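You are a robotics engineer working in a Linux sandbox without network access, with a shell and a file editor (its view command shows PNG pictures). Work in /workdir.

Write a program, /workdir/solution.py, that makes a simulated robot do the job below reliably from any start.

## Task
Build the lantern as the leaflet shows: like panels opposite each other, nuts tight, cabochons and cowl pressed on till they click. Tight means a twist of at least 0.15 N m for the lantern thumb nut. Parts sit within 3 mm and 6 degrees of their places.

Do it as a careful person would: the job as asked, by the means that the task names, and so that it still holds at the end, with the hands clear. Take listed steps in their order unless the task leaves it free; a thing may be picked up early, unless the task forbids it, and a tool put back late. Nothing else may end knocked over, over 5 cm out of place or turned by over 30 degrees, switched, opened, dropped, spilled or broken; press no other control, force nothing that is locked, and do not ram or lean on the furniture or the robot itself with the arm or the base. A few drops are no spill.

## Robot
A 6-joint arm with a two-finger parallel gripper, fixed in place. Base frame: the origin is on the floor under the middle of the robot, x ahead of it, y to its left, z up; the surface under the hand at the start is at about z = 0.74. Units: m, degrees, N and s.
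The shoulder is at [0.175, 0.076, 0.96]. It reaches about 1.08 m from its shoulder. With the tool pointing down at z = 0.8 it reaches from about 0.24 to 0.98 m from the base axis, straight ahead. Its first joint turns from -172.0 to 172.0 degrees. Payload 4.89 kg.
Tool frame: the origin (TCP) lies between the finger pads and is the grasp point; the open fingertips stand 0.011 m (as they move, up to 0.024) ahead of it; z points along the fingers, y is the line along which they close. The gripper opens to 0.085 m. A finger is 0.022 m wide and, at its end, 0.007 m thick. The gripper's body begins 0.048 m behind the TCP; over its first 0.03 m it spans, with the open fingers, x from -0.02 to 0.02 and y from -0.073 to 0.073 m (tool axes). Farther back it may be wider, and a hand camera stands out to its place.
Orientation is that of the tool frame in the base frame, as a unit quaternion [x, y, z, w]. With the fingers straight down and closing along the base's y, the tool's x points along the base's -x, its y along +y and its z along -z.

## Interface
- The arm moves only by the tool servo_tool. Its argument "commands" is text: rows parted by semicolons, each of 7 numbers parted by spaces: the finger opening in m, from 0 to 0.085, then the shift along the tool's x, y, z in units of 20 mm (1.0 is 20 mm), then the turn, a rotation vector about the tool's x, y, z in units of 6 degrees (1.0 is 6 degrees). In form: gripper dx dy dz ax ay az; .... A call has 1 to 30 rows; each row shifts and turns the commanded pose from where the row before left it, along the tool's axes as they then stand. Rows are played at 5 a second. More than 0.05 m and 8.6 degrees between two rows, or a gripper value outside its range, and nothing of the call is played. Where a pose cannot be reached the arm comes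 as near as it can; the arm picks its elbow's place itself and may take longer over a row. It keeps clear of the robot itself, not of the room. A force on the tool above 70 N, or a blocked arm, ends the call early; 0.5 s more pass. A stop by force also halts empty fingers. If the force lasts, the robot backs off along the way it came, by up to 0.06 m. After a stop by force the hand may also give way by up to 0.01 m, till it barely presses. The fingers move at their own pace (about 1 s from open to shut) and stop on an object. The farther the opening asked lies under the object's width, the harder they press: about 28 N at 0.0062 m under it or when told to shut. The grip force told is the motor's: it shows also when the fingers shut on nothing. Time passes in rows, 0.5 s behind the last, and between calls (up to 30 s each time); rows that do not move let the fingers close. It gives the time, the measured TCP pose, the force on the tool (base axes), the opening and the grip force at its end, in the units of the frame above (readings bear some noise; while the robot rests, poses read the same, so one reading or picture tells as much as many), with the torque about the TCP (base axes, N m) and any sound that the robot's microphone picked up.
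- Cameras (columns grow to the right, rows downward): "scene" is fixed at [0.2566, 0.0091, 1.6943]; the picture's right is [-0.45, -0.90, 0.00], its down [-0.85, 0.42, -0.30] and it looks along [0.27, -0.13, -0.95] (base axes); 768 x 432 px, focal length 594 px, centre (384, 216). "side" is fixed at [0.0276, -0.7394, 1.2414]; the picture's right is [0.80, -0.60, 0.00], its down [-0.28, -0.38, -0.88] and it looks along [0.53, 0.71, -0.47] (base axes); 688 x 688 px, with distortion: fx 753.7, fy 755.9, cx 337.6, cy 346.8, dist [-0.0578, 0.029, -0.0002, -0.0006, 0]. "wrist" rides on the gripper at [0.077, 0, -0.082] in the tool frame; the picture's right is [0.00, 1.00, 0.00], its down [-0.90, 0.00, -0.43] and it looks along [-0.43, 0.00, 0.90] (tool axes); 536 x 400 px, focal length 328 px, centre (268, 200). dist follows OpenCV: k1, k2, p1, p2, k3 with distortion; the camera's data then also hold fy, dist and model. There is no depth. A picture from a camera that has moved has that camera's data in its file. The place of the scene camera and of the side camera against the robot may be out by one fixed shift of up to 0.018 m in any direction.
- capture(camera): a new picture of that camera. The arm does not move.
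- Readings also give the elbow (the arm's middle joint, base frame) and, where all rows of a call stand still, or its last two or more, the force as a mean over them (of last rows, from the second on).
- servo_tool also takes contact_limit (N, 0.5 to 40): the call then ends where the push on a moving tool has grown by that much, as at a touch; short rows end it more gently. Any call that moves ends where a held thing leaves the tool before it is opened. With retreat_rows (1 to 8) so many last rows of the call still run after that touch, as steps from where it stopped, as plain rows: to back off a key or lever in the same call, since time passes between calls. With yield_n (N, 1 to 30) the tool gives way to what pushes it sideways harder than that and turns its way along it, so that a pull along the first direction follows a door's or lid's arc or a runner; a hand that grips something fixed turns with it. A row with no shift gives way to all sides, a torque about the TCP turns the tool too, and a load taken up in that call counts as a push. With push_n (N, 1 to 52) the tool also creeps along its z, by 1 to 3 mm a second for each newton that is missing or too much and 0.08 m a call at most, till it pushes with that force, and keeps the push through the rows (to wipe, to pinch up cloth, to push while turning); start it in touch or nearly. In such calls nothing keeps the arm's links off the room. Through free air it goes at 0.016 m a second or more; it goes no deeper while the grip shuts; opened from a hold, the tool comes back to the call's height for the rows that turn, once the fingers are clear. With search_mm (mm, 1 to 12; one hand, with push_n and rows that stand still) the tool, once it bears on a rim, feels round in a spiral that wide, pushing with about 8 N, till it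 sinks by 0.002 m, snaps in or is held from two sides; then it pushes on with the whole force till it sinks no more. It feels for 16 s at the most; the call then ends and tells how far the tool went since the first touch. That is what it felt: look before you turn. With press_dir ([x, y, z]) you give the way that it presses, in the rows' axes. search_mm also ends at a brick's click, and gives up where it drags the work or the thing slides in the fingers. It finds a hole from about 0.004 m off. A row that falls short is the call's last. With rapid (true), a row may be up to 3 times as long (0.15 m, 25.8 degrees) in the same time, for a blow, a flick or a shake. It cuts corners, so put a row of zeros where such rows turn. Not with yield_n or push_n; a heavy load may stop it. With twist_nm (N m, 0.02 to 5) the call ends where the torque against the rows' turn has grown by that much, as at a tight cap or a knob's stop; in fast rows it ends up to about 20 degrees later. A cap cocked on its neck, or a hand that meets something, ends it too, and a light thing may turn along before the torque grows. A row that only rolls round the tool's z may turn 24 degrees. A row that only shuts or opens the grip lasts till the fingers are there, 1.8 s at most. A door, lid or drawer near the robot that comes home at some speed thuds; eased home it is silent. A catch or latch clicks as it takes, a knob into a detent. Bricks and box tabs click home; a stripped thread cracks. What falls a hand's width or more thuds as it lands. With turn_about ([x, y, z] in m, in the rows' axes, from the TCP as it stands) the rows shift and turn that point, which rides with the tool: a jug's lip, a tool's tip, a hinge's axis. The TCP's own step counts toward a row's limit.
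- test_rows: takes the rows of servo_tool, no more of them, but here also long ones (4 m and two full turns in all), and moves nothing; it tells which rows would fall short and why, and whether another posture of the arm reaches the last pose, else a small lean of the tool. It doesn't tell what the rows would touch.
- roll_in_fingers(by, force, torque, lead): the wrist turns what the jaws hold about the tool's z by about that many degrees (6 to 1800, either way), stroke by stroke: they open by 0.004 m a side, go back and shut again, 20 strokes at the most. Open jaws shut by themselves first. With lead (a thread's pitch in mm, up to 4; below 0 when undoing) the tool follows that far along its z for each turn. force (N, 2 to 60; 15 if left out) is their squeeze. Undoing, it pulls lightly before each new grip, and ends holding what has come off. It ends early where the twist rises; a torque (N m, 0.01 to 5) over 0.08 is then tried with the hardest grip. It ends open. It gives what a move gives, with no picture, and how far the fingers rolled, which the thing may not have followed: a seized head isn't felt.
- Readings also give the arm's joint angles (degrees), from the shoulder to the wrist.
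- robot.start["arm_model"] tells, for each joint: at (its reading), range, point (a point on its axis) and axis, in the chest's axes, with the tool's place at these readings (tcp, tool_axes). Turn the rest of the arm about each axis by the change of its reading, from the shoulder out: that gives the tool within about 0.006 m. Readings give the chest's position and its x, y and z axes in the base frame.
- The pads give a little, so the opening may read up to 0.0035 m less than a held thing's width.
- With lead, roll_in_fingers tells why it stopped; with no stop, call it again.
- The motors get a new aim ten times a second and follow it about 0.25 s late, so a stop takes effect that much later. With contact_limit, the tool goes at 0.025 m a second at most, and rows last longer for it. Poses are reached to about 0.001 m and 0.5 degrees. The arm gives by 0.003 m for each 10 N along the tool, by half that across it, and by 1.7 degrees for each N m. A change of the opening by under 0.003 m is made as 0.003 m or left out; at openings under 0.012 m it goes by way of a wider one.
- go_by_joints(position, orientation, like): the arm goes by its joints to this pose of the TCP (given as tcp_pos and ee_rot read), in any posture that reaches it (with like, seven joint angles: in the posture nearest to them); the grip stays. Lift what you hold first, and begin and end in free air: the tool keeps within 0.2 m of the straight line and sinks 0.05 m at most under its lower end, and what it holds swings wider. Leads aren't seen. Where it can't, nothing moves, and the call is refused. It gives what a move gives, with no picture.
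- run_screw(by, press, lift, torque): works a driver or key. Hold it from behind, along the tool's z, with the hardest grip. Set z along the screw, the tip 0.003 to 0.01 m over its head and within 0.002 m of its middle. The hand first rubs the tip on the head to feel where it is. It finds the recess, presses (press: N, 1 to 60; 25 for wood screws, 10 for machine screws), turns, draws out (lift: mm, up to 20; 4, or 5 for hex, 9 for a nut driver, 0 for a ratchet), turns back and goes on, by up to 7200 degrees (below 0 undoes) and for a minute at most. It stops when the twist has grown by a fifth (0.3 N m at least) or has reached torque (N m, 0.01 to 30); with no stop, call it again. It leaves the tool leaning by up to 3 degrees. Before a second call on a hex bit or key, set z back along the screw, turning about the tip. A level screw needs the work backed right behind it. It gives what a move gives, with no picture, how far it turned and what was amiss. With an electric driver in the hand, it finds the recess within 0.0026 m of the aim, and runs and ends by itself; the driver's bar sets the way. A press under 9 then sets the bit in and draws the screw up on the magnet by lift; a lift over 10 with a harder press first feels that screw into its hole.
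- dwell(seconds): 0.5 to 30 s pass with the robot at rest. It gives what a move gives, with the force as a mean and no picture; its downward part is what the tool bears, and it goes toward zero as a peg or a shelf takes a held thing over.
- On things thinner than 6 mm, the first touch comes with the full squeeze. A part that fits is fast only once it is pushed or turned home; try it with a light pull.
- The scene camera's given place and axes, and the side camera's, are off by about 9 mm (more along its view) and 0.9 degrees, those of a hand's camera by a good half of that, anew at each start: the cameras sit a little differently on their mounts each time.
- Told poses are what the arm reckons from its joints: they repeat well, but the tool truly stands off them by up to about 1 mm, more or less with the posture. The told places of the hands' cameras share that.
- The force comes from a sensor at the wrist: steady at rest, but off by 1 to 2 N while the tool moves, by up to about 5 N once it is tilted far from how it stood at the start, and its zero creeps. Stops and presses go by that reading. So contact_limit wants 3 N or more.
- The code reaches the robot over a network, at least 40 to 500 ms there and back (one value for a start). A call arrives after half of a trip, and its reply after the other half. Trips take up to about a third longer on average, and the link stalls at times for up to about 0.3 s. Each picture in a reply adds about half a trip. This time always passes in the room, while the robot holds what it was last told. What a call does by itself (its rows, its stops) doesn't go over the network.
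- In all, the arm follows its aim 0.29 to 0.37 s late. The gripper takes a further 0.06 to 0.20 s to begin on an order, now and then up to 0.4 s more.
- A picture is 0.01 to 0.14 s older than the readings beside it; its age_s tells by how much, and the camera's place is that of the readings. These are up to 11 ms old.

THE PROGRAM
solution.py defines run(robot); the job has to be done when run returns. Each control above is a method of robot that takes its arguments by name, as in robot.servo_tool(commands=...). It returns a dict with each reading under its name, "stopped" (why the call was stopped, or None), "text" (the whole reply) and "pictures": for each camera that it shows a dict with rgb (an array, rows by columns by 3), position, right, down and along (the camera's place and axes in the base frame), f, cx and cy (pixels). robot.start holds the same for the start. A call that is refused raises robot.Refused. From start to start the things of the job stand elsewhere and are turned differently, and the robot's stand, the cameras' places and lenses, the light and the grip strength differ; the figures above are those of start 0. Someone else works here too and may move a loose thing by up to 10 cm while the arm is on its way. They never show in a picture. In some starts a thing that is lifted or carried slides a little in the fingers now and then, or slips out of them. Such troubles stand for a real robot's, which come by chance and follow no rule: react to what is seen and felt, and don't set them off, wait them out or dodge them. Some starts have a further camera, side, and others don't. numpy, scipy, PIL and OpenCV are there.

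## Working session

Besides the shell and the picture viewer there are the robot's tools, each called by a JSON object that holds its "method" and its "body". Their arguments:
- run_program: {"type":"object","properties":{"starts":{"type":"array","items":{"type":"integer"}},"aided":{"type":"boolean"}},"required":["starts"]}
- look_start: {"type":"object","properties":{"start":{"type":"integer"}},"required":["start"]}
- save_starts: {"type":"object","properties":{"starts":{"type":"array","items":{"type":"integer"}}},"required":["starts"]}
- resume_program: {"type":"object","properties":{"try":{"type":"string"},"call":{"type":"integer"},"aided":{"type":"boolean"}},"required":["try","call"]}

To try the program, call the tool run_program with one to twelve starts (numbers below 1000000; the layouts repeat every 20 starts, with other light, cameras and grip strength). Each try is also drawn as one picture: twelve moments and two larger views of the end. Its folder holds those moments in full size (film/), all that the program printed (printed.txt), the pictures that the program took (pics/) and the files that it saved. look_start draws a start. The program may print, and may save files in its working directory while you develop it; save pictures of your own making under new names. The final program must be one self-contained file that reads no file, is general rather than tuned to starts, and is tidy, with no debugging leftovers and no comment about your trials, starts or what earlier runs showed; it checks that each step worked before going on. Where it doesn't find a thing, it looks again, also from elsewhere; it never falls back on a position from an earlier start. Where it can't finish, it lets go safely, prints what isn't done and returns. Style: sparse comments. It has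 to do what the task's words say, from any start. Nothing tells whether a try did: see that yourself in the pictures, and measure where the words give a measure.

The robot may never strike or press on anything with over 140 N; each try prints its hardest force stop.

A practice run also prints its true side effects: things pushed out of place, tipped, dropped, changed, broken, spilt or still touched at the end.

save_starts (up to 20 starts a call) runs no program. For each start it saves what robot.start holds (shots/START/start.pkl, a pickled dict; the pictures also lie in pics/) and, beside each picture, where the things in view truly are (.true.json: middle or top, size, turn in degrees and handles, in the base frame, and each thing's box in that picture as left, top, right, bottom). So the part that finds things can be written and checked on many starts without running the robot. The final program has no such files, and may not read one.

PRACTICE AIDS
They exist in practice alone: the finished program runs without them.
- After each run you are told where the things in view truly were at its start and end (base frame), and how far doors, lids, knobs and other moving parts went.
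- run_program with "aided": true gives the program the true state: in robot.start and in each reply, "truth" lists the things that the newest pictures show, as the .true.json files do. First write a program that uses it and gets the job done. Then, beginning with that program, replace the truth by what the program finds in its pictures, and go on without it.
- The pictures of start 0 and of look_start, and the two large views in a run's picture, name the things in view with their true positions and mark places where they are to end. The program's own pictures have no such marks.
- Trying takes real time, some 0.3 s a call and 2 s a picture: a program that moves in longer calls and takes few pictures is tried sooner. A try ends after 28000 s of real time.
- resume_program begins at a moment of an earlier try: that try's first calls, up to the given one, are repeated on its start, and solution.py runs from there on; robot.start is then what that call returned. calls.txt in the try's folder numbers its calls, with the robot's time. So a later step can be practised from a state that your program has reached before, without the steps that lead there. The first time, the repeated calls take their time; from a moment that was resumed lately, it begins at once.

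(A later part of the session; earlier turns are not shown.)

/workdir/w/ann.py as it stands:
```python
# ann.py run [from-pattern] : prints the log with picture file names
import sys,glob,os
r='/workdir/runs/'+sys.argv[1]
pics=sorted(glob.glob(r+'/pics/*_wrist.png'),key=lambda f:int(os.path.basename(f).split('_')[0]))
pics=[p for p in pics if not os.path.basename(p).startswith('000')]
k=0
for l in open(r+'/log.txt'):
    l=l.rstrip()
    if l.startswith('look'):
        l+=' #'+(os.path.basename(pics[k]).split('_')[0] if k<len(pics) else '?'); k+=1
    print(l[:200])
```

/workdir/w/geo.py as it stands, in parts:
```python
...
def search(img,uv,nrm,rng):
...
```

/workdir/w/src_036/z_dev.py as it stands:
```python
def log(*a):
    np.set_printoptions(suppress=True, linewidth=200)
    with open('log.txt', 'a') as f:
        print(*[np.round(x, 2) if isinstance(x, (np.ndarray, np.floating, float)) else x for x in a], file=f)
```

{"method": "run_program", "body": {"starts": [7,50,51,52,53,54,55,56,57,58,59,60]}}

```text
start 7: the program ran to its end; ended at 1490 s after 459 calls; force stops 0; side effects: none; picture: runs/037_start7/film.png
truly, at the start (base frame, m): lantern base middle [0.667, -0.206, 0.796], turned -176.0 degrees; grooved post middle [0.737, 0.087, 0.788], turned -99.0 degrees; grooved post middle [0.728, 0.033, 0.788], turned -99.0 degrees; grooved post middle [0.719, -0.02, 0.788], turned -99.0 degrees; grooved post middle [0.71, -0.073, 0.788], turned -99.0 degrees; brass lantern panel middle [0.585, 0.087, 0.785], turned -99.0 degrees; brass lantern panel middle [0.635, -0.037, 0.785], turned -99.0 degrees; copper lantern panel middle [0.566, -0.025, 0.785], turned -99.0 degrees; copper lantern panel middle [0.654, 0.076, 0.785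], turned -99.0 degrees; candle cup middle [0.692, -0.538, 0.754], turned -90.0 degrees; tea light middle [0.774, -0.569, 0.762], turned -35.0 degrees; lantern roof middle [0.738, -0.392, 0.765], turned 109.0 degrees; lantern thumb nut middle [0.628, -0.364, 0.761], turned -90.0 degrees; resin cabochon middle [0.562, -0.415, 0.762], turned -90.0 degrees; lantern thumb nut middle [0.633, -0.406, 0.761], turned 46.0 degrees; resin cabochon middle [0.562, -0.462, 0.762], turned -90.0 degrees
truly, at the end (base frame, m): lantern base middle [0.667, -0.206, 0.796], turned -176.0 degrees; grooved post middle [0.715, -0.248, 0.794], turned -85.0 degrees; grooved post middle [0.625, -0.255, 0.794], turned -85.0 degrees; grooved post middle [0.618, -0.165, 0.794], turned -86.0 degrees; grooved post middle [0.708, -0.158, 0.794], turned -86.0 degrees; brass lantern panel middle [0.621, -0.21, 0.795], turned -86.0 degrees; brass lantern panel middle [0.711, -0.203, 0.795], turned -86.0 degrees; copper lantern panel middle [0.662, -0.161, 0.795], turned -176.0 degrees; copper lantern panel middle [0.669, -0.251, 0.795], turned -176.0 degrees; candle cup middle [0.667, -0.206, 0.776], turned -85.0 degrees; tea light middle [0.666, -0.206, 0.786], turned -30.0 degrees; lantern roof middle [0.666, -0.207, 0.849], turned 95.0 degrees; lantern thumb nut middle [0.708, -0.158, 0.847], turned -115.0 degrees; resin cabochon middle [0.71, -0.203, 0.848], turned -86.0 degrees; lantern thumb nut middle [0.618, -0.165, 0.847], turned 18.0 degrees; resin cabochon middle [0.663, -0.163, 0.848], turned -175.0 degrees
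Setback: the cabochon is not where it was
The lantern is built.

start 50: the program ran to its end; ended at 1646 s after 451 calls; force stops 0; side effects: none; picture: runs/037_start50/film.png
truly, at the start (base frame, m): lantern base middle [0.588, -0.176, 0.796], turned -142.0 degrees; grooved post middle [0.604, 0.146, 0.788], turned -95.0 degrees; grooved post middle [0.599, 0.092, 0.788], turned -95.0 degrees; grooved post middle [0.594, 0.039, 0.788], turned -95.0 degrees; grooved post middle [0.589, -0.015, 0.788], turned -95.0 degrees; brass lantern panel middle [0.453, 0.136, 0.785], turned -95.0 degrees; brass lantern panel middle [0.512, 0.016, 0.785], turned -95.0 degrees; copper lantern panel middle [0.443, 0.022, 0.785], turned -95.0 degrees; copper lantern panel middle [0.523, 0.13, 0.785], turned -95.0 degrees; candle cup middle [0.542, -0.488, 0.754], turned -90.0 degrees; tea light middle [0.62, -0.461, 0.762], turned -27.0 degrees; lantern roof middle [0.588, -0.362, 0.765], turned -90.0 degrees; lantern thumb nut middle [0.478, -0.314, 0.761], turned -90.0 degrees; resin cabochon middle [0.444, -0.438, 0.762], turned 103.0 degrees; lantern thumb nut middle [0.488, -0.378, 0.761], turned -72.0 degrees; resin cabochon middle [0.412, -0.412, 0.762], turned -90.0 degrees
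truly, at the end (base frame, m): lantern base middle [0.586, -0.175, 0.796], turned -143.0 degrees; grooved post middle [0.65, -0.183, 0.794], turned -53.0 degrees; grooved post middle [0.578, -0.237, 0.794], turned -54.0 degrees; grooved post middle [0.523, -0.166, 0.794], turned -53.0 degrees; grooved post middle [0.595, -0.111, 0.794], turned -53.0 degrees; brass lantern panel middle [0.551, -0.201, 0.795], turned 127.0 degrees; brass lantern panel middle [0.622, -0.147, 0.795], turned -53.0 degrees; copper lantern panel middle [0.56, -0.138, 0.795], turned -143.0 degrees; copper lantern panel middle [0.614, -0.21, 0.795], turned -143.0 degrees; candle cup middle [0.587, -0.175, 0.776], turned -98.0 degrees; tea light middle [0.587, -0.175, 0.786], turned -35.0 degrees; lantern roof middle [0.587, -0.174, 0.849], turned -143.0 degrees; lantern thumb nut middle [0.595, -0.112, 0.847], turned -141.0 degrees; resin cabochon middle [0.56, -0.139, 0.848], turned 21.0 degrees; lantern thumb nut middle [0.578, -0.238, 0.847], turned -85.0 degrees; resin cabochon middle [0.622, -0.148, 0.848], turned -83.0 degrees
Setback: stopped in row 6: the held thing left the tool; the commanded pose is now the measured one
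Setback: the thumb nut is not where it was
The lantern is built.

start 51: the program ran to its end; ended at 1519 s after 463 calls; force stops 0; side effects: none; picture: runs/037_start51/film.png
truly, at the start (base frame, m): lantern base middle [0.538, -0.128, 0.796], turned -109.0 degrees; grooved post middle [0.556, 0.196, 0.788], turned -90.0 degrees; grooved post middle [0.556, 0.142, 0.788], turned -90.0 degrees; grooved post middle [0.556, 0.088, 0.788], turned -90.0 degrees; grooved post middle [0.556, 0.034, 0.788], turned -90.0 degrees; brass lantern panel middle [0.406, 0.172, 0.785], turned -90.0 degrees; brass lantern panel middle [0.476, 0.058, 0.785], turned -90.0 degrees; copper lantern panel middle [0.406, 0.058, 0.785], turned -90.0 degrees; copper lantern panel middle [0.476, 0.172, 0.785], turned -90.0 degrees; candle cup middle [0.495, -0.44, 0.754], turned -94.0 degrees; tea light middle [0.573, -0.445, 0.762], turned -94.0 degrees; lantern roof middle [0.54, -0.296, 0.765], turned -85.0 degrees; lantern thumb nut middle [0.443, -0.262, 0.761], turned -94.0 degrees; resin cabochon middle [0.4, -0.302, 0.762], turned -18.0 degrees; lantern thumb nut middle [0.439, -0.316, 0.761], turned -94.0 degrees; resin cabochon middle [0.37, -0.355, 0.762], turned -94.0 degrees
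truly, at the end (base frame, m): lantern base middle [0.538, -0.128, 0.796], turned -109.0 degrees; grooved post middle [0.595, -0.1, 0.794], turned -110.0 degrees; grooved post middle [0.566, -0.185, 0.794], turned -109.0 degrees; grooved post middle [0.481, -0.155, 0.794], turned -109.0 degrees; grooved post middle [0.51, -0.07, 0.794], turned -109.0 degrees; brass lantern panel middle [0.524, -0.17, 0.795], turned -19.0 degrees; brass lantern panel middle [0.553, -0.085, 0.795], turned -19.0 degrees; copper lantern panel middle [0.496, -0.113, 0.795], turned -109.0 degrees; copper lantern panel middle [0.58, -0.143, 0.795], turned -109.0 degrees; candle cup middle [0.538, -0.128, 0.776], turned -95.0 degrees; tea light middle [0.537, -0.127, 0.786], turned -98.0 degrees; lantern roof middle [0.538, -0.128, 0.849], turned -109.0 degrees; lantern thumb nut middle [0.51, -0.071, 0.847], turned -143.0 degrees; resin cabochon middle [0.496, -0.114, 0.848], turned -23.0 degrees; lantern thumb nut middle [0.565, -0.185, 0.847], turned -118.0 degrees; resin cabochon middle [0.524, -0.169, 0.848], turned -8.0 degrees
Setback: stopped in row 4: the held thing left the tool; the commanded pose is now the measured one
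Setback: stopped in row 5: the held thing left the tool; the commanded pose is now the measured one
The lantern is built.

start 52: the program ran to its end; ended at 1430 s after 415 calls; force stops 0; side effects: none; picture: runs/037_start52/film.png
truly, at the start (base frame, m): lantern base middle [0.465, -0.107, 0.796], turned -84.0 degrees; grooved post middle [0.528, 0.184, 0.788], turned -96.0 degrees; grooved post middle [0.522, 0.13, 0.788], turned -96.0 degrees; grooved post middle [0.517, 0.076, 0.788], turned -96.0 degrees; grooved post middle [0.511, 0.023, 0.788], turned -96.0 degrees; brass lantern panel middle [0.376, 0.175, 0.785], turned -96.0 degrees; brass lantern panel middle [0.435, 0.054, 0.785], turned -96.0 degrees; copper lantern panel middle [0.365, 0.061, 0.785], turned -96.0 degrees; copper lantern panel middle [0.446, 0.168, 0.785], turned -96.0 degrees; candle cup middle [0.492, -0.438, 0.754], turned -90.0 degrees; tea light middle [0.57, -0.438, 0.762], turned -90.0 degrees; lantern roof middle [0.535, -0.287, 0.765], turned 39.0 degrees; lantern thumb nut middle [0.428, -0.264, 0.761], turned -90.0 degrees; resin cabochon middle [0.366, -0.302, 0.762], turned -10.0 degrees; lantern thumb nut middle [0.428, -0.318, 0.761], turned -90.0 degrees; resin cabochon middle [0.362, -0.362, 0.762], turned -90.0 degrees
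truly, at the end (base frame, m): lantern base middle [0.465, -0.107, 0.796], turned -84.0 degrees; grooved post middle [0.515, -0.146, 0.794], turned -84.0 degrees; grooved post middle [0.426, -0.157, 0.794], turned -84.0 degrees; grooved post middle [0.416, -0.067, 0.794], turned -84.0 degrees; grooved post middle [0.505, -0.057, 0.794], turned -84.0 degrees; brass lantern panel middle [0.421, -0.111, 0.795], turned -84.0 degrees; brass lantern panel middle [0.511, -0.102, 0.795], turned -84.0 degrees; copper lantern panel middle [0.461, -0.062, 0.795], turned -173.0 degrees; copper lantern panel middle [0.471, -0.151, 0.795], turned -173.0 degrees; candle cup middle [0.465, -0.107, 0.776], turned -84.0 degrees; tea light middle [0.465, -0.106, 0.786], turned -84.0 degrees; lantern roof middle [0.466, -0.107, 0.849], turned 6.0 degrees; lantern thumb nut middle [0.505, -0.057, 0.847], turned -113.0 degrees; resin cabochon middle [0.51, -0.102, 0.848], turned -4.0 degrees; lantern thumb nut middle [0.415, -0.067, 0.847], turned -119.0 degrees; resin cabochon middle [0.461, -0.063, 0.848], turned -173.0 degrees
The lantern is built.

start 53: the program ran to its end; ended at 1557 s after 537 calls; force stops 0; side effects: none; picture: runs/037_start53/film.png
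truly, at the start (base frame, m): lantern base middle [0.627, -0.268, 0.796], turned -39.0 degrees; grooved post middle [0.651, 0.045, 0.788], turned -95.0 degrees; grooved post middle [0.646, -0.009, 0.788], turned -95.0 degrees; grooved post middle [0.642, -0.063, 0.788], turned -95.0 degrees; grooved post middle [0.637, -0.117, 0.788], turned -95.0 degrees; brass lantern panel middle [0.5, 0.035, 0.785], turned -95.0 degrees; brass lantern panel middle [0.559, -0.085, 0.785], turned -95.0 degrees; copper lantern panel middle [0.49, -0.079, 0.785], turned -95.0 degrees; copper lantern panel middle [0.57, 0.028, 0.785], turned -95.0 degrees; candle cup middle [0.592, -0.594, 0.754], turned -89.0 degrees; tea light middle [0.67, -0.593, 0.762], turned -89.0 degrees; lantern roof middle [0.636, -0.468, 0.765], turned -89.0 degrees; lantern thumb nut middle [0.543, -0.417, 0.761], turned 173.0 degrees; resin cabochon middle [0.46, -0.474, 0.762], turned -89.0 degrees; lantern thumb nut middle [0.514, -0.464, 0.761], turned 54.0 degrees; resin cabochon middle [0.482, -0.507, 0.762], turned -32.0 degrees
truly, at the end (base frame, m): lantern base middle [0.627, -0.269, 0.796], turned -39.0 degrees; grooved post middle [0.69, -0.262, 0.794], turned -127.0 degrees; grooved post middle [0.634, -0.332, 0.794], turned -129.0 degrees; grooved post middle [0.564, -0.275, 0.794], turned -129.0 degrees; grooved post middle [0.62, -0.206, 0.794], turned -129.0 degrees; brass lantern panel middle [0.599, -0.304, 0.795], turned -39.0 degrees; brass lantern panel middle [0.655, -0.234, 0.795], turned -38.0 degrees; copper lantern panel middle [0.592, -0.241, 0.795], turned -129.0 degrees; copper lantern panel middle [0.662, -0.298, 0.795], turned -129.0 degrees; candle cup middle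 [0.627, -0.269, 0.776], turned -83.0 degrees; tea light middle [0.627, -0.268, 0.786], turned -83.0 degrees; lantern roof middle [0.627, -0.269, 0.849], turned -39.0 degrees; lantern thumb nut middle [0.62, -0.205, 0.847], turned 178.0 degrees; resin cabochon middle [0.655, -0.235, 0.848], turned 7.0 degrees; lantern thumb nut middle [0.633, -0.332, 0.847], turned 33.0 degrees; resin cabochon middle [0.593, -0.241, 0.848], turned -26.0 degrees
Setback: stopped in row 7: the held thing left the tool; the commanded pose is now the measured one
The lantern is built.

start 54: the program ran to its end; ended at 1554 s after 463 calls; force stops 0; side effects: none; picture: runs/037_start54/film.png
truly, at the start (base frame, m): lantern base middle [0.693, -0.204, 0.796], turned 175.0 degrees; grooved post middle [0.717, 0.141, 0.788], turned -91.0 degrees; grooved post middle [0.716, 0.087, 0.788], turned -91.0 degrees; grooved post middle [0.715, 0.033, 0.788], turned -91.0 degrees; grooved post middle [0.714, -0.021, 0.788], turned -91.0 degrees; brass lantern panel middle [0.566, 0.119, 0.785], turned -91.0 degrees; brass lantern panel middle [0.635, 0.004, 0.785], turned -91.0 degrees; copper lantern panel middle [0.565, 0.005, 0.785], turned -91.0 degrees; copper lantern panel middle [0.636, 0.118, 0.785], turned -91.0 degrees; candle cup middle [0.642, -0.487, 0.754], turned -89.0 degrees; tea light middle [0.72, -0.486, 0.762], turned -89.0 degrees; lantern roof middle [0.686, -0.36, 0.765], turned -89.0 degrees; lantern thumb nut middle [0.575, -0.314, 0.761], turned -89.0 degrees; resin cabochon middle [0.51, -0.366, 0.762], turned -89.0 degrees; lantern thumb nut middle [0.593, -0.365, 0.761], turned 81.0 degrees; resin cabochon middle [0.533, -0.406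, 0.762], turned -56.0 degrees
truly, at the end (base frame, m): lantern base middle [0.693, -0.204, 0.796], turned 175.0 degrees; grooved post middle [0.742, -0.163, 0.794], turned -95.0 degrees; grooved post middle [0.734, -0.253, 0.794], turned -94.0 degrees; grooved post middle [0.644, -0.245, 0.794], turned -95.0 degrees; grooved post middle [0.652, -0.156, 0.794], turned -96.0 degrees; brass lantern panel middle [0.689, -0.25, 0.795], turned -5.0 degrees; brass lantern panel middle [0.697, -0.16, 0.795], turned -5.0 degrees; copper lantern panel middle [0.648, -0.201, 0.795], turned -95.0 degrees; copper lantern panel middle [0.737, -0.209, 0.795], turned -95.0 degrees; candle cup middle [0.693, -0.205, 0.776], turned -93.0 degrees; tea light middle [0.694, -0.205, 0.786], turned -99.0 degrees; lantern roof middle [0.693, -0.204, 0.849], turned -95.0 degrees; lantern thumb nut middle [0.652, -0.155, 0.847], turned -120.0 degrees; resin cabochon middle [0.697, -0.16, 0.848], turned -4.0 degrees; lantern thumb nut middle [0.734, -0.253, 0.847], turned 47.0 degrees; resin cabochon middle [0.649, -0.2, 0.848], turned -61.0 degrees
Setback: the tea light is not where it was
The lantern is built.

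start 55: the program ran to its end; ended at 1538 s after 488 calls; force stops 0; side effects: none; picture: runs/037_start55/film.png
truly, at the start (base frame, m): lantern base middle [0.567, -0.223, 0.796], turned 1.0 degrees; grooved post middle [0.606, 0.096, 0.788], turned -90.0 degrees; grooved post middle [0.606, 0.042, 0.788], turned -90.0 degrees; grooved post middle [0.606, -0.012, 0.788], turned -90.0 degrees; grooved post middle [0.606, -0.066, 0.788], turned -90.0 degrees; brass lantern panel middle [0.456, 0.072, 0.785], turned -90.0 degrees; brass lantern panel middle [0.526, -0.042, 0.785], turned -90.0 degrees; copper lantern panel middle [0.456, -0.042, 0.785], turned -90.0 degrees; copper lantern panel middle [0.526, 0.072, 0.785], turned -90.0 degrees; candle cup middle [0.543, -0.525, 0.754], turned -87.0 degrees; tea light middle [0.624, -0.494, 0.762], turned 145.0 degrees; lantern roof middle [0.583, -0.397, 0.765], turned -87.0 degrees; lantern thumb nut middle [0.486, -0.111, 0.75], turned 74.0 degrees; resin cabochon middle [0.407, -0.409, 0.762], turned -87.0 degrees; lantern thumb nut middle [0.473, -0.408, 0.761], turned -87.0 degrees; resin cabochon middle [0.433, -0.455, 0.762], turned 168.0 degrees
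truly, at the end (base frame, m): lantern base middle [0.567, -0.223, 0.796], turned 1.0 degrees; grooved post middle [0.613, -0.268, 0.794], turned -89.0 degrees; grooved post middle [0.522, -0.268, 0.794], turned -90.0 degrees; grooved post middle [0.521, -0.179, 0.794], turned -89.0 degrees; grooved post middle [0.612, -0.178, 0.794], turned -89.0 degrees; brass lantern panel middle [0.522, -0.223, 0.795], turned -90.0 degrees; brass lantern panel middle [0.612, -0.223, 0.795], turned -90.0 degrees; copper lantern panel middle [0.567, -0.179, 0.795], turned -180.0 degrees; copper lantern panel middle [0.568, -0.269, 0.795], turned -180.0 degrees; candle cup middle [0.567, -0.223, 0.776], turned -86.0 degrees; tea light middle [0.567, -0.224, 0.786], turned 146.0 degrees; lantern roof middle [0.567, -0.223, 0.849], turned -90.0 degrees; lantern thumb nut middle [0.612, -0.268, 0.847], turned 69.0 degrees; resin cabochon middle [0.611, -0.223, 0.848], turned -85.0 degrees; lantern thumb nut middle [0.611, -0.178, 0.847], turned -112.0 degrees; resin cabochon middle [0.567, -0.179, 0.848], turned 79.0 degrees
Setback: the cabochon is not where it was
The lantern is built.

start 56: the program ran to its end; ended at 1521 s after 446 calls; force stops 0; side effects: none; picture: runs/037_start56/film.png
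truly, at the start (base frame, m): lantern base middle [0.641, -0.207, 0.796], turned 66.0 degrees; grooved post middle [0.627, 0.095, 0.788], turned -90.0 degrees; grooved post middle [0.628, 0.041, 0.788], turned -90.0 degrees; grooved post middle [0.628, -0.013, 0.788], turned -90.0 degrees; grooved post middle [0.629, -0.067, 0.788], turned -90.0 degrees; brass lantern panel middle [0.478, 0.07, 0.785], turned -90.0 degrees; brass lantern panel middle [0.549, -0.044, 0.785], turned -90.0 degrees; copper lantern panel middle [0.479, -0.044, 0.785], turned -90.0 degrees; copper lantern panel middle [0.548, 0.07, 0.785], turned -90.0 degrees; candle cup middle [0.591, -0.54, 0.754], turned -91.0 degrees; tea light middle [0.669, -0.541, 0.762], turned -91.0 degrees; lantern roof middle [0.638, -0.415, 0.765], turned -91.0 degrees; lantern thumb nut middle [0.529, -0.366, 0.761], turned -91.0 degrees; resin cabochon middle [0.462, -0.416, 0.762], turned -91.0 degrees; lantern thumb nut middle [0.528, -0.42, 0.761], turned -91.0 degrees; resin cabochon middle [0.462, -0.463, 0.762], turned -91.0 degrees
truly, at the end (base frame, m): lantern base middle [0.642, -0.207, 0.796], turned 66.0 degrees; grooved post middle [0.701, -0.184, 0.794], turned -114.0 degrees; grooved post middle [0.665, -0.266, 0.794], turned -114.0 degrees; grooved post middle [0.583, -0.229, 0.794], turned -114.0 degrees; grooved post middle [0.619, -0.147, 0.794], turned -114.0 degrees; brass lantern panel middle [0.624, -0.247, 0.795], turned -24.0 degrees; brass lantern panel middle [0.661, -0.165, 0.795], turned -24.0 degrees; copper lantern panel middle [0.602, -0.188, 0.795], turned -114.0 degrees; copper lantern panel middle [0.684, -0.225, 0.795], turned -114.0 degrees; candle cup middle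 [0.642, -0.207, 0.776], turned -85.0 degrees; tea light middle [0.641, -0.207, 0.786], turned -84.0 degrees; lantern roof middle [0.642, -0.207, 0.849], turned -114.0 degrees; lantern thumb nut middle [0.619, -0.147, 0.847], turned -118.0 degrees; resin cabochon middle [0.66, -0.167, 0.848], turned 6.0 degrees; lantern thumb nut middle [0.582, -0.229, 0.847], turned -128.0 degrees; resin cabochon middle [0.602, -0.189, 0.848], turned -85.0 degrees
Setback: stopped in row 4: the held thing left the tool; the commanded pose is now the measured one
The lantern is built.

start 57: the program ran to its end; ended at 1485 s after 432 calls; force stops 0; side effects: none; picture: runs/037_start57/film.png
truly, at the start (base frame, m): lantern base middle [0.62, -0.154, 0.796], turned 175.0 degrees; grooved post middle [0.645, 0.188, 0.788], turned -90.0 degrees; grooved post middle [0.645, 0.134, 0.788], turned -90.0 degrees; grooved post middle [0.645, 0.08, 0.788], turned -90.0 degrees; grooved post middle [0.646, 0.026, 0.788], turned -90.0 degrees; brass lantern panel middle [0.495, 0.164, 0.785], turned -90.0 degrees; brass lantern panel middle [0.566, 0.05, 0.785], turned -90.0 degrees; copper lantern panel middle [0.496, 0.05, 0.785], turned -90.0 degrees; copper lantern panel middle [0.565, 0.164, 0.785], turned -90.0 degrees; candle cup middle [0.592, -0.438, 0.754], turned -90.0 degrees; tea light middle [0.67, -0.438, 0.762], turned -90.0 degrees; lantern roof middle [0.638, -0.312, 0.765], turned -90.0 degrees; lantern thumb nut middle [0.544, -0.259, 0.761], turned -90.0 degrees; resin cabochon middle [0.462, -0.315, 0.762], turned -90.0 degrees; lantern thumb nut middle [0.528, -0.318, 0.761], turned -90.0 degrees; resin cabochon middle [0.462, -0.362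, 0.762], turned -90.0 degrees
truly, at the end (base frame, m): lantern base middle [0.62, -0.154, 0.796], turned 175.0 degrees; grooved post middle [0.669, -0.113, 0.794], turned -94.0 degrees; grooved post middle [0.662, -0.203, 0.794], turned -95.0 degrees; grooved post middle [0.572, -0.195, 0.794], turned -95.0 degrees; grooved post middle [0.579, -0.105, 0.794], turned -93.0 degrees; brass lantern panel middle [0.616, -0.199, 0.795], turned -5.0 degrees; brass lantern panel middle [0.624, -0.109, 0.795], turned -5.0 degrees; copper lantern panel middle [0.576, -0.15, 0.795], turned -95.0 degrees; copper lantern panel middle [0.666, -0.158, 0.795], turned -95.0 degrees; candle cup middle [0.62, -0.154, 0.776], turned -94.0 degrees; tea light middle [0.621, -0.154, 0.786], turned -95.0 degrees; lantern roof middle [0.621, -0.154, 0.849], turned -94.0 degrees; lantern thumb nut middle [0.579, -0.105, 0.847], turned -114.0 degrees; resin cabochon middle [0.624, -0.11, 0.848], turned -5.0 degrees; lantern thumb nut middle [0.572, -0.195, 0.847], turned -117.0 degrees; resin cabochon middle [0.577, -0.151, 0.848], turned -95.0 degrees
The lantern is built.

start 58: the program ran to its end; ended at 1496 s after 450 calls; force stops 0; side effects: none; picture: runs/037_start58/film.png
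truly, at the start (base frame, m): lantern base middle [0.531, -0.166, 0.796], turned 53.0 degrees; grooved post middle [0.593, 0.144, 0.788], turned -88.0 degrees; grooved post middle [0.595, 0.09, 0.788], turned -88.0 degrees; grooved post middle [0.596, 0.036, 0.788], turned -88.0 degrees; grooved post middle [0.597, -0.018, 0.788], turned -88.0 degrees; brass lantern panel middle [0.444, 0.116, 0.785], turned -88.0 degrees; brass lantern panel middle [0.517, 0.004, 0.785], turned -88.0 degrees; copper lantern panel middle [0.447, 0.002, 0.785], turned -88.0 degrees; copper lantern panel middle [0.514, 0.118, 0.785], turned -88.0 degrees; candle cup middle [0.536, -0.48, 0.754], turned -93.0 degrees; tea light middle [0.614, -0.484, 0.762], turned -93.0 degrees; lantern roof middle [0.588, -0.356, 0.765], turned -93.0 degrees; lantern thumb nut middle [0.481, -0.303, 0.761], turned -93.0 degrees; resin cabochon middle [0.42, -0.359, 0.762], turned -4.0 degrees; lantern thumb nut middle [0.478, -0.356, 0.761], turned -93.0 degrees; resin cabochon middle [0.445, -0.398, 0.762], turned 51.0 degrees
truly, at the end (base frame, m): lantern base middle [0.53, -0.165, 0.796], turned 53.0 degrees; grooved post middle [0.594, -0.157, 0.794], turned -127.0 degrees; grooved post middle [0.539, -0.229, 0.794], turned -127.0 degrees; grooved post middle [0.468, -0.174, 0.794], turned -128.0 degrees; grooved post middle [0.522, -0.102, 0.794], turned -126.0 degrees; brass lantern panel middle [0.504, -0.201, 0.795], turned -37.0 degrees; brass lantern panel middle [0.558, -0.13, 0.795], turned -37.0 degrees; copper lantern panel middle [0.495, -0.138, 0.795], turned -127.0 degrees; copper lantern panel middle [0.566, -0.192, 0.795], turned -127.0 degrees; candle cup middle [0.531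, -0.165, 0.776], turned -101.0 degrees; tea light middle [0.531, -0.166, 0.786], turned -100.0 degrees; lantern roof middle [0.531, -0.165, 0.849], turned -37.0 degrees; lantern thumb nut middle [0.522, -0.102, 0.847], turned -91.0 degrees; resin cabochon middle [0.558, -0.13, 0.848], turned 80.0 degrees; lantern thumb nut middle [0.539, -0.228, 0.847], turned -141.0 degrees; resin cabochon middle [0.496, -0.139, 0.848], turned 44.0 degrees
Setback: the thumb nut is not where it was
The lantern is built.

start 59: the program ran to its end; ended at 1568 s after 473 calls; force stops 0; side effects: none; picture: runs/037_start59/film.png
truly, at the start (base frame, m): lantern base middle [0.512, -0.159, 0.796], turned -19.0 degrees; grooved post middle [0.608, 0.134, 0.788], turned -96.0 degrees; grooved post middle [0.602, 0.08, 0.788], turned -96.0 degrees; grooved post middle [0.596, 0.027, 0.788], turned -96.0 degrees; grooved post middle [0.59, -0.027, 0.788], turned -96.0 degrees; brass lantern panel middle [0.456, 0.127, 0.785], turned -96.0 degrees; brass lantern panel middle [0.513, 0.006, 0.785], turned -96.0 degrees; copper lantern panel middle [0.444, 0.013, 0.785], turned -96.0 degrees; copper lantern panel middle [0.526, 0.119, 0.785], turned -96.0 degrees; candle cup middle [0.538, -0.481, 0.754], turned -91.0 degrees; tea light middle [0.603, -0.483, 0.762], turned -79.0 degrees; lantern roof middle [0.587, -0.356, 0.765], turned -91.0 degrees; lantern thumb nut middle [0.478, -0.306, 0.761], turned -91.0 degrees; resin cabochon middle [0.401, -0.343, 0.762], turned 151.0 degrees; lantern thumb nut middle [0.46, -0.355, 0.761], turned 84.0 degrees; resin cabochon middle [0.41, -0.403, 0.762], turned -91.0 degrees
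truly, at the end (base frame, m): lantern base middle [0.512, -0.159, 0.796], turned -19.0 degrees; grooved post middle [0.57, -0.131, 0.794], turned -109.0 degrees; grooved post middle [0.541, -0.216, 0.794], turned -109.0 degrees; grooved post middle [0.455, -0.187, 0.794], turned -110.0 degrees; grooved post middle [0.485, -0.102, 0.794], turned -109.0 degrees; brass lantern panel middle [0.498, -0.201, 0.795], turned -18.0 degrees; brass lantern panel middle [0.528, -0.117, 0.795], turned -19.0 degrees; copper lantern panel middle [0.47, -0.145, 0.795], turned -109.0 degrees; copper lantern panel middle [0.556, -0.174, 0.795], turned -109.0 degrees; candle cup middle [0.513, -0.159, 0.776], turned -95.0 degrees; tea light middle [0.513, -0.159, 0.786], turned -82.0 degrees; lantern roof middle [0.513, -0.159, 0.849], turned -109.0 degrees; lantern thumb nut middle [0.484, -0.102, 0.847], turned -106.0 degrees; resin cabochon middle [0.527, -0.118, 0.848], turned -122.0 degrees; lantern thumb nut middle [0.455, -0.187, 0.847], turned 61.0 degrees; resin cabochon middle [0.498, -0.201, 0.848], turned -6.0 degrees
Setback: the thumb nut is not where it was
Setback: stopped in row 6: the held thing left the tool; the commanded pose is now the measured one
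Setback: stopped in row 5: the held thing left the tool; the commanded pose is now the measured one
The lantern is built.

start 60: the program ran to its end; ended at 1439 s after 422 calls; force stops 0; side effects: none; picture: runs/037_start60/film.png
truly, at the start (base frame, m): lantern base middle [0.491, -0.145, 0.796], turned -90.0 degrees; grooved post middle [0.556, 0.196, 0.788], turned -90.0 degrees; grooved post middle [0.556, 0.142, 0.788], turned -90.0 degrees; grooved post middle [0.556, 0.088, 0.788], turned -90.0 degrees; grooved post middle [0.556, 0.034, 0.788], turned -90.0 degrees; brass lantern panel middle [0.406, 0.172, 0.785], turned -90.0 degrees; brass lantern panel middle [0.476, 0.058, 0.785], turned -90.0 degrees; copper lantern panel middle [0.406, 0.058, 0.785], turned -90.0 degrees; copper lantern panel middle [0.476, 0.172, 0.785], turned -90.0 degrees; candle cup middle [0.492, -0.438, 0.754], turned -90.0 degrees; tea light middle [0.554, -0.412, 0.762], turned 173.0 degrees; lantern roof middle [0.538, -0.312, 0.765], turned -90.0 degrees; lantern thumb nut middle [0.5, -0.03, 0.747], turned 95.0 degrees; resin cabochon middle [0.392, -0.307, 0.762], turned 124.0 degrees; lantern thumb nut middle [0.428, -0.318, 0.761], turned -90.0 degrees; resin cabochon middle [0.362, -0.362, 0.762], turned -90.0 degrees
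truly, at the end (base frame, m): lantern base middle [0.491, -0.145, 0.796], turned -90.0 degrees; grooved post middle [0.536, -0.19, 0.794], turned -90.0 degrees; grooved post middle [0.446, -0.19, 0.794], turned -90.0 degrees; grooved post middle [0.446, -0.1, 0.794], turned -90.0 degrees; grooved post middle [0.537, -0.1, 0.794], turned -90.0 degrees; brass lantern panel middle [0.446, -0.145, 0.795], turned -90.0 degrees; brass lantern panel middle [0.537, -0.145, 0.795], turned -90.0 degrees; copper lantern panel middle [0.491, -0.099, 0.795], turned 180.0 degrees; copper lantern panel middle [0.491, -0.19, 0.795], turned -180.0 degrees; candle cup middle [0.492, -0.145, 0.776], turned -90.0 degrees; tea light middle [0.491, -0.145, 0.786], turned 172.0 degrees; lantern roof middle [0.491, -0.146, 0.849], turned -90.0 degrees; lantern thumb nut middle [0.536, -0.1, 0.847], turned 80.0 degrees; resin cabochon middle [0.535, -0.146, 0.848], turned 124.0 degrees; lantern thumb nut middle [0.446, -0.1, 0.847], turned -123.0 degrees; resin cabochon middle [0.491, -0.102, 0.848], turned 180.0 degrees
The lantern is built.
```

```bash
cd /workdir/w; ls ../runs/037_start50 ../runs/037_start50/film; grep -E "rolled|heard|pushed" ../runs/037_start50/log.txt | cut -c1-230 | head -30; head -c 900 ../runs/037_start50/calls.txt
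```

```text
../runs/037_start50:
calls.txt
film
film.png
log.txt
pics
printed.txt
solution.py

../runs/037_start50/film:
00_0s.png
01_45s.png
02_113s.png
03_167s.png
04_245s.png
05_338s.png
06_418s.png
07_586s.png
08_924s.png
09_1202s.png
10_1472s.png
11_1646s.png
  rolled 1070.0 None [ 595.  -113.2  870.8] [-175.87    0.93] 698.5
  rolled 900.0 None [ 594.7 -112.9  868.3] [-175.65    0.89] 760.9
  rolled 201.0 the twist at the wrist rose to the torque asked for [ 594.9 -113.1  868. ] [-26.71  -1.28] 795.2
  rolled 1130.0 None [ 579.9 -239.4  872. ] [168.41  -0.42] 924.2
  rolled 900.0 None [ 580.4 -239.8  869.8] [168.52  -0.03] 986.8
  rolled 139.0 the twist at the wrist rose to the torque asked for [ 580.2 -239.9  869.4] [-105.27    0.64] 1012.6
  pushed 8 {'search_mm': 3} [-2.87  0.   -8.  ] [-14.   -6.3   9. ]  
  rolled 1130.0 None [ 523.2 -166.4  868.6] [168.86   0.57] 1138.7
  rolled 900.0 None [ 522.9 -166.2  867.7] [169.22   0.47] 1202.4
  rolled 139.0 the twist at the wrist rose to the torque asked for [ 522.8 -166.5  867.6] [-119.74    0.12] 1228.0
  rolled 1120.0 None [ 649.3 -183.9  869.8] [177.82   0.21] 1334.2
  rolled 900.0 None [ 649.6 -183.5  868.9] [178.05   1.03] 1396.9
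  rolled 141.0 the twist at the wrist rose to the torque asked for [ 649.3 -183.5  868.9] [-119.49    0.58] 1423.3
  heard snap
  pushed 17 {} [ 0.12  0.27 -1.  ] [-4.2  2.3 17.1] snap 
  heard snap
  pushed 17 {} [-0.26  0.37  1.45] [-4.4  2.6 17.8] snap 
  heard snap
  pushed 17 {} [-0.33 -0.7   1.16] [-3.5  3.  18.2] snap 
  heard snap
  pushed 17 {} [0.04 0.06 1.19] [-3.6  2.8 16.9] snap 
  heard snap
  pushed 17 {} [0.08 0.49 1.93] [-3.5  2.3 15.4] snap 
1 1.3 s servo_tool
2 3.6 s servo_tool
3 4.0 s capture
4 6.8 s servo_tool
5 7.2 s capture
6 10.0 s servo_tool
7 10.7 s capture
8 13.4 s servo_tool
9 13.9 s capture
10 16.5 s servo_tool
11 17.0 s capture
12 19.7 s servo_tool
13 20.1 s capture
14 22.8 s servo_tool
15 23.3 s capture
16 30.0 s servo_tool
17 30.4 s capture
18 33.9 s servo_tool
19 34.3 s capture
20 37.8 s servo_tool
21 38.2 s capture
22 42.0 s servo_tool
23 42.4 s capture
24 44.9 s servo_tool
25 45.4 s capture
26 80.8 s servo_tool
27 81.4 s capture
28 87.0 s servo_tool
29 87.5 s capture
30 89.4 s servo_tool
31 91.5 s servo_tool
32 93.6 s servo_tool
33 95.9 s servo_tool
34 98.3 s servo_tool
35 101.4 s servo_tool
36 101.8 s capture
37 107.0 s servo_tool
38 110.7 s servo_tool
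39 112.8 s servo_tool
40 114.9 s servo_tool
41 117.0 s servo_tool
42 118.8 s servo_tool
43 119.2 s capture
44 122.9 s servo_tool
45 123.6 s capture
46 128.8 
```

View /workdir/runs/037_start53/film.png

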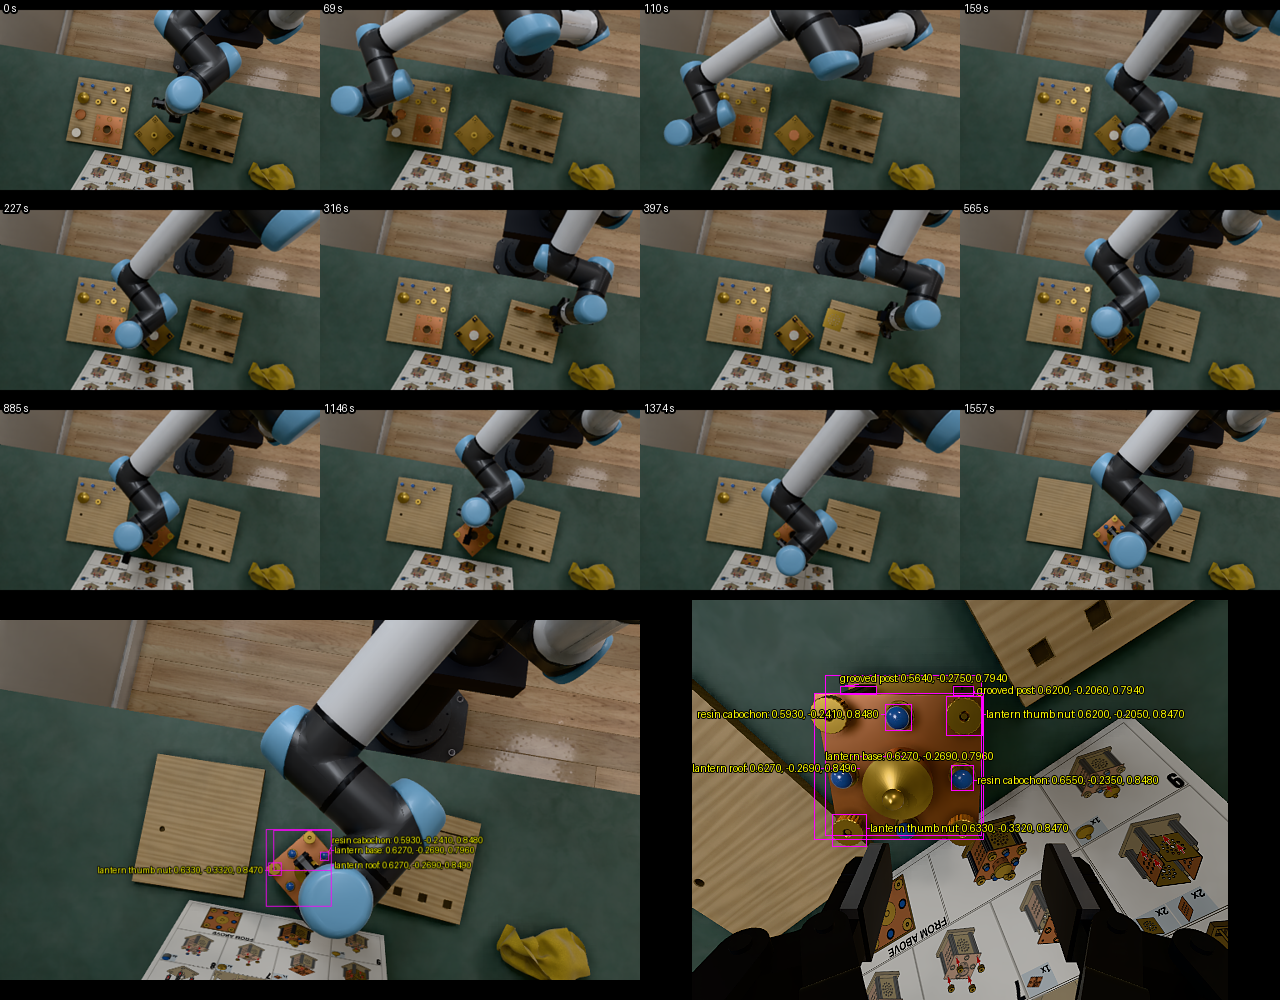

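```bash
cd /workdir/w; cat > chk.py <<'E'
import sys,glob,re
for d in sorted(glob.glob('/workdir/runs/'+sys.argv[1]+'_*'),key=lambda d:int(d.split('start')[1])):
    L=open(d+'/log.txt').read().splitlines()
    c=lambda p:sum(bool(re.search(p,l)) for l in L)
    k=None; ev=[]
    for l in L:
        if l.startswith('=='): k=l.split()[1]
        for p,t in (('SETBACK stopped.*left','drop'),('SETBACK.*not where','moved'),('SETBACK(?!.*(left|not where))','SB'),('SLID','slid'),('MISSED','missed'),('search_mm','search'),('  slide ','slide'),('  scoop ','scoop'),('set down','setdown'),('pushed 8 {}','push8'),('pushed (15|21|30)','tippush'),('Traceback','EXC')):
            if re.search(p,l): ev.append(f'{t}:{k}')
    print(d.split('/')[-1],'snaps',c('heard.*snap'),'tight',c('rolled.*twist'),'thud',c('heard.*thud'),'crack',c('heard.*crack'),' '.join(ev))
E
python chk.py 037; python ann.py 037_start50 | grep -B14 -A6 "search_mm" | cut -c1-200
```

```text
037_start7 snaps 5 tight 4 thud 0 crack 0 setdown:light missed:cabochon moved:cabochon
037_start50 snaps 5 tight 4 thud 0 crack 0 drop:post moved:nut search:nut
037_start51 snaps 5 tight 4 thud 0 crack 0 drop:panel drop:nut
037_start52 snaps 5 tight 4 thud 0 crack 0 search:panel
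037_start53 snaps 5 tight 4 thud 1 crack 0 drop:panel slide:panel scoop:panel
037_start54 snaps 5 tight 4 thud 0 crack 0 slid:cup search:cup moved:light search:nut search:nut
037_start55 snaps 5 tight 4 thud 0 crack 0 search:nut search:nut search:nut setdown:nut setdown:nut moved:cabochon
037_start56 snaps 5 tight 4 thud 0 crack 0 search:nut drop:nut search:nut
037_start57 snaps 5 tight 4 thud 0 crack 0 search:nut
037_start58 snaps 5 tight 4 thud 0 crack 0 moved:nut search:nut search:nut search:nut
037_start59 snaps 5 tight 4 thud 0 crack 0 slid:post slid:post search:panel search:nut moved:nut drop:nut drop:nut
037_start60 snaps 5 tight 4 thud 0 crack 0 search:cowl
  confirm nut [ 449.75 -373.38  754.25] [ 0.21 -0.02 -0.01] 0.0 0.0 0.61
  way up 0.24
look 36.5 #359
  confirm nut [ 449.72 -373.48  754.14] [ 0.01 -0.11 -0.09] 0.0 0.0 0.56
  way up 0.3
  at grasp [-0.26 -0.44  0.11] [45.18 -0.06] 36
  held [-0.55  0.   26.44] 23.0 28.4
look 23.0 #367
  hold 0.37 0.0 0.37
  lantern [ 588.91 -176.3   754.35] 37.84 [ 0.18 -0.26] -0.43 0.73
  over [ 0.26  0.   19.4 ] [37.84  0.  ]
  lowered 12.5 [0.33 0.  ] [-0.2  0.1  0.8] stopped in row 9: the force on the tool changed by
look 23.0 #370
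  hold 0.4 0.0 0.4
  pushed 8 {'search_mm': 3} [-2.87  0.   -8.  ] [-14.   -6.3   9. ]
  lowered 4.5 [0.  0.1] [-14.   -4.2   4.4]
  rolled 1130.0 None [ 523.2 -166.4  868.6] [168.86   0.57] 1138.7
  rolled 900.0 None [ 522.9 -166.2  867.7] [169.22   0.47] 1202.4
  rolled 139.0 the twist at the wrist rose to the torque asked for [ 522.8 -166.5  867.6] [-119.74    0.12] 1228.0
look 60.5 #383
  lantern [ 587.35 -174.55  754.35] 37.24 [-1.57  1.75] -0.6 0.72
```

```bash
cd /workdir/w; for d in ../runs/037_*; do awk -v d=$(basename $d) '/^==/{k=$2} /  over /{o=$0} /  held /{h=$0} /lowered/{ if(p){print d,k,p,"|",$0; p=""} else l=$2} /search_mm/{sub(/.*3} /,""); p=l" "$0" | "o" | "h}' $d/log.txt; done | tr -s ' ' | cut -c1-220
```

```text
037_start50 nut 12.5 [-2.87 0. -8. ] [-14. -6.3 9. ] | over [ 0.26 0. 19.4 ] [37.84 0. ] | held [-0.55 0. 26.44] 23.0 28.4 | lowered 4.5 [0. 0.1] [-14. -4.2 4.4] 
037_start52 panel 83.4 [ -0.63 0.4 -79.9 ] [-2.9 -0.3 -0.2] | over [ 0.55 -0.4 108.07] [6.31 0. ] | held [ 0.45 0. 80.62] 1.3 28.6 | lowered 0.7 [ 0.1 -0.3] [-0.8 -0.1 0. ] stopped in row 5: the force on the tool changed
037_start54 cup 8.7 [-1.97 1.03 -6.4 ] [0.8 0.4 1.2] stopped in row 8: it sank and bears again, or is held from t | over [ 0.47 -0.13 15.68] [-4.57 0. ] | held [-0.19 0. 34.23] 43.9 35.5 | lowered 2.2 [ 0.1 -0.1] [0.7 0.
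037_start54 nut 13.0 [-0.49 1.43 -6.2 ] [0.9 0.6 1.3] stopped in row 8: it sank and bears again, or is held from t | over [-0.78 -0.55 19.15] [-4.7 0. ] | held [ 0.34 0. 25.82] 23.9 35.4 | lowered 6.9 [ 0. -0.1] [0.7 0.7
037_start54 nut 11.7 [-0.8 0.92 -5.3 ] [1.6 0.3 0.8] stopped in row 8: it sank and bears again, or is held from t | over [ 0.39 0.05 18.95] [-4.45 0. ] | held [ 0.02 0. 26.42] 23.9 35.8 | lowered 6.4 [0. 0.] [1.1 0.1 0.8
037_start55 nut 11.7 [ 0.41 0.65 -6.3 ] [0.5 1.3 1.3] stopped in row 8: it sank and bears again, or is held from t | over [-0.59 -0.1 18.54] [0.85 0. ] | held [ 0.51 0. 25.74] 24.0 32.6 | lowered 5.3 [0. 0.] [-0.6 0.9 5.
037_start55 nut 12.0 [-1.1 0.21 -5.9 ] [0.1 1. 0.6] stopped in row 8: it sank and bears again, or is held from t | over [ 0.01 -0.38 18.72] [0.76 0. ] | held [ 0.07 0. 26.37] 24.0 33.2 | lowered 6.1 [0. 0.] [0. 0.4 0.7] 
037_start55 nut 12.8 [-0.92 1.79 -6.2 ] [0.4 0. 0.2] stopped in row 8: it sank and bears again, or is held from t | over [-0.25 -0.42 19.33] [0.66 0. ] | held [ 0.31 0. 26.16] 24.0 33.4 | lowered 6.6 [ 0. -0.1] [0.4 0.3 
037_start56 nut 12.4 [-0.97 0.08 -6.9 ] [-0.2 0.6 1.3] stopped in row 8: it sank and bears again, or is held from t | over [ 0.25 0.16 19.18] [-24.48 0. ] | held [ 0.29 0. 25.96] 23.1 34.3 | lowered 5.5 [0. 0.] [-1. 0.3 
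037_start56 nut 13.1 [-0.67 1.27 -6.3 ] [ 0. -0.8 1.9] stopped in row 8: it sank and bears again, or is held from t | over [-0.13 -0.66 19.25] [-24.32 0. ] | held [-0.06 0. 26.4 ] 22.0 34.0 | lowered 6.8 [0. 0.] [ 0.1 -0
037_start57 nut 13.5 [-0.91 0.71 -6.6 ] [ 0.5 -0.2 1.2] stopped in row 8: it sank and bears again, or is held from t | over [ 0.38 -0.17 19.14] [-4.8 0. ] | held [-0.17 0. 26.16] 24.1 43.5 | lowered 6.9 [0. 0.] [0.5 0.3 
037_start58 nut 12.7 [-2.26 1.1 -6.4 ] [ 0.5 -0.7 0.8] stopped in row 8: it sank and bears again, or is held from t | over [ 0.07 0.01 18.78] [-37.18 0. ] | held [-0.31 0. 26.23] 22.0 22.3 | lowered 6.3 [0. 0.] [ 0. -0.3
037_start58 nut 13.1 [-2.25 0.66 -6.7 ] [ 0.5 -1.3 0.6] stopped in row 8: it sank and bears again, or is held from t | over [-0.29 -0.48 18.96] [-36.96 0. ] | held [ 0.08 0. 26.15] 22.4 22.7 | lowered 6.4 [0. 0.] [ 0.2 -
037_start58 nut 12.8 [-1.59 0.43 -8.1 ] [ 0.4 -2.1 0.4] stopped in row 8: it sank and bears again, or is held from t | over [ 0.61 -0.54 19.12] [-37.3 0. ] | held [-0.43 0. 26.69] 23.6 23.2 | lowered 4.7 [-0.1 0. ] [-0.6
037_start59 panel 84.0 [ -2.24 0.07 -80.1 ] [-0.1 -0.1 0.3] | over [ 1.12 -0.06 108.28] [-18.68 0. ] | held [-0.05 0. 81.66] 1.3 33.7 | lowered 0.5 [0.3 0. ] [0.4 0.2 1.2] stopped in row 6: the force on the tool changed 
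037_start59 nut 13.0 [-2.28 0.86 -6.4 ] [ 0.6 -1. -0.2] stopped in row 8: it sank and bears again, or is held from t | over [ 0.65 -0.49 19.14] [-19.14 0. ] | held [-0.05 0. 26.5 ] 22.3 41.1 | lowered 6.6 [-0.1 0. ] [-0.
037_start60 cowl 5.0 [-1.65 0.14 -2.8 ] [ 0.6 -0.4 -0.3] stopped in row 8: it sank and bears again, or is held from t | over [ 0.5 -0.72 11.44] [-0.22 0. ] | held [ 0.07 0. 24.47] 48.1 27.6 | lowered 2.2 [ 0.1 -0.1] [-0.
```

```bash
cd /workdir/w; cat dev2.py; cat ann.py
```

```text
import json,os,re,subprocess
exec(open('/workdir/w/dev.py').read())
for f in sorted(glob.glob('/workdir/w/src/[d-e]_*.py')): exec(compile(open(f).read(),f,'exec'))
def log(*a): print(*[np.round(x, 2) if isinstance(x, (np.ndarray, np.floating, float)) else x for x in a])
def runlog(run): return subprocess.run(['python','/workdir/w/ann.py',run],capture_output=True,text=True).stdout.splitlines()
def nums(s): return np.array([float(x) for x in re.findall(r'-?\d+\.?\d*(?:e-?\d+)?',s)])
def runmount(run):
    for l in runlog(run):
        if l.startswith('mount'): n=nums(l); return n[:6],Thing('base',n[6:9],turn('z',n[9]))
def pview(run,num,mount,width):
    f=f'/workdir/runs/{run}/pics/{num}_wrist'
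    p=json.load(open(f+'.json')); p['rgb']=cv2.imread(f+'.png')[:,:,::-1].copy()
    A=np.array([p[k] for k in ('right','down','along')]).T
    T=np.array([[0,1,0],[-0.903,0,-0.43],[-0.43,0,0.903]]).T
    rot=Rotation.from_matrix(A@np.linalg.inv(T)).as_matrix()
    hand=Thing('hand',1000*np.array(p['position'])-rot@CAMERA_AT,rot,fingers(round(width)))
    v=View(p,mount,rungains(run),hand); v.tag=str(num); return v
def looks(run):
    return [(l.split('#')[1],float(l.split()[1])) for l in runlog(run) if l.startswith('look')]

@functools.cache
def rungains(run):
    class V: pass
    vs=[]
    for f in sorted(glob.glob(f'/workdir/runs/{run}/pics/*_wrist.png'),key=lambda f:int(os.path.basename(f).split('_')[0]))[1:8]:
        v=V(); v.rgb=cv2.imread(f)[:,:,::-1].astype('f4'); vs.append(v)
    return white_balance(vs)
# ann.py run [from-pattern] : prints the log with picture file names
import sys,glob,os
r='/workdir/runs/'+sys.argv[1]
pics=sorted(glob.glob(r+'/pics/*_wrist.png'),key=lambda f:int(os.path.basename(f).split('_')[0]))
pics=[p for p in pics if not os.path.basename(p).startswith('000')]
k=0
for l in open(r+'/log.txt'):
    l=l.rstrip()
    if l.startswith('look'):
        l+=' #'+(os.path.basename(pics[k]).split('_')[0] if k<len(pics) else '?'); k+=1
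    print(l[:200])
```

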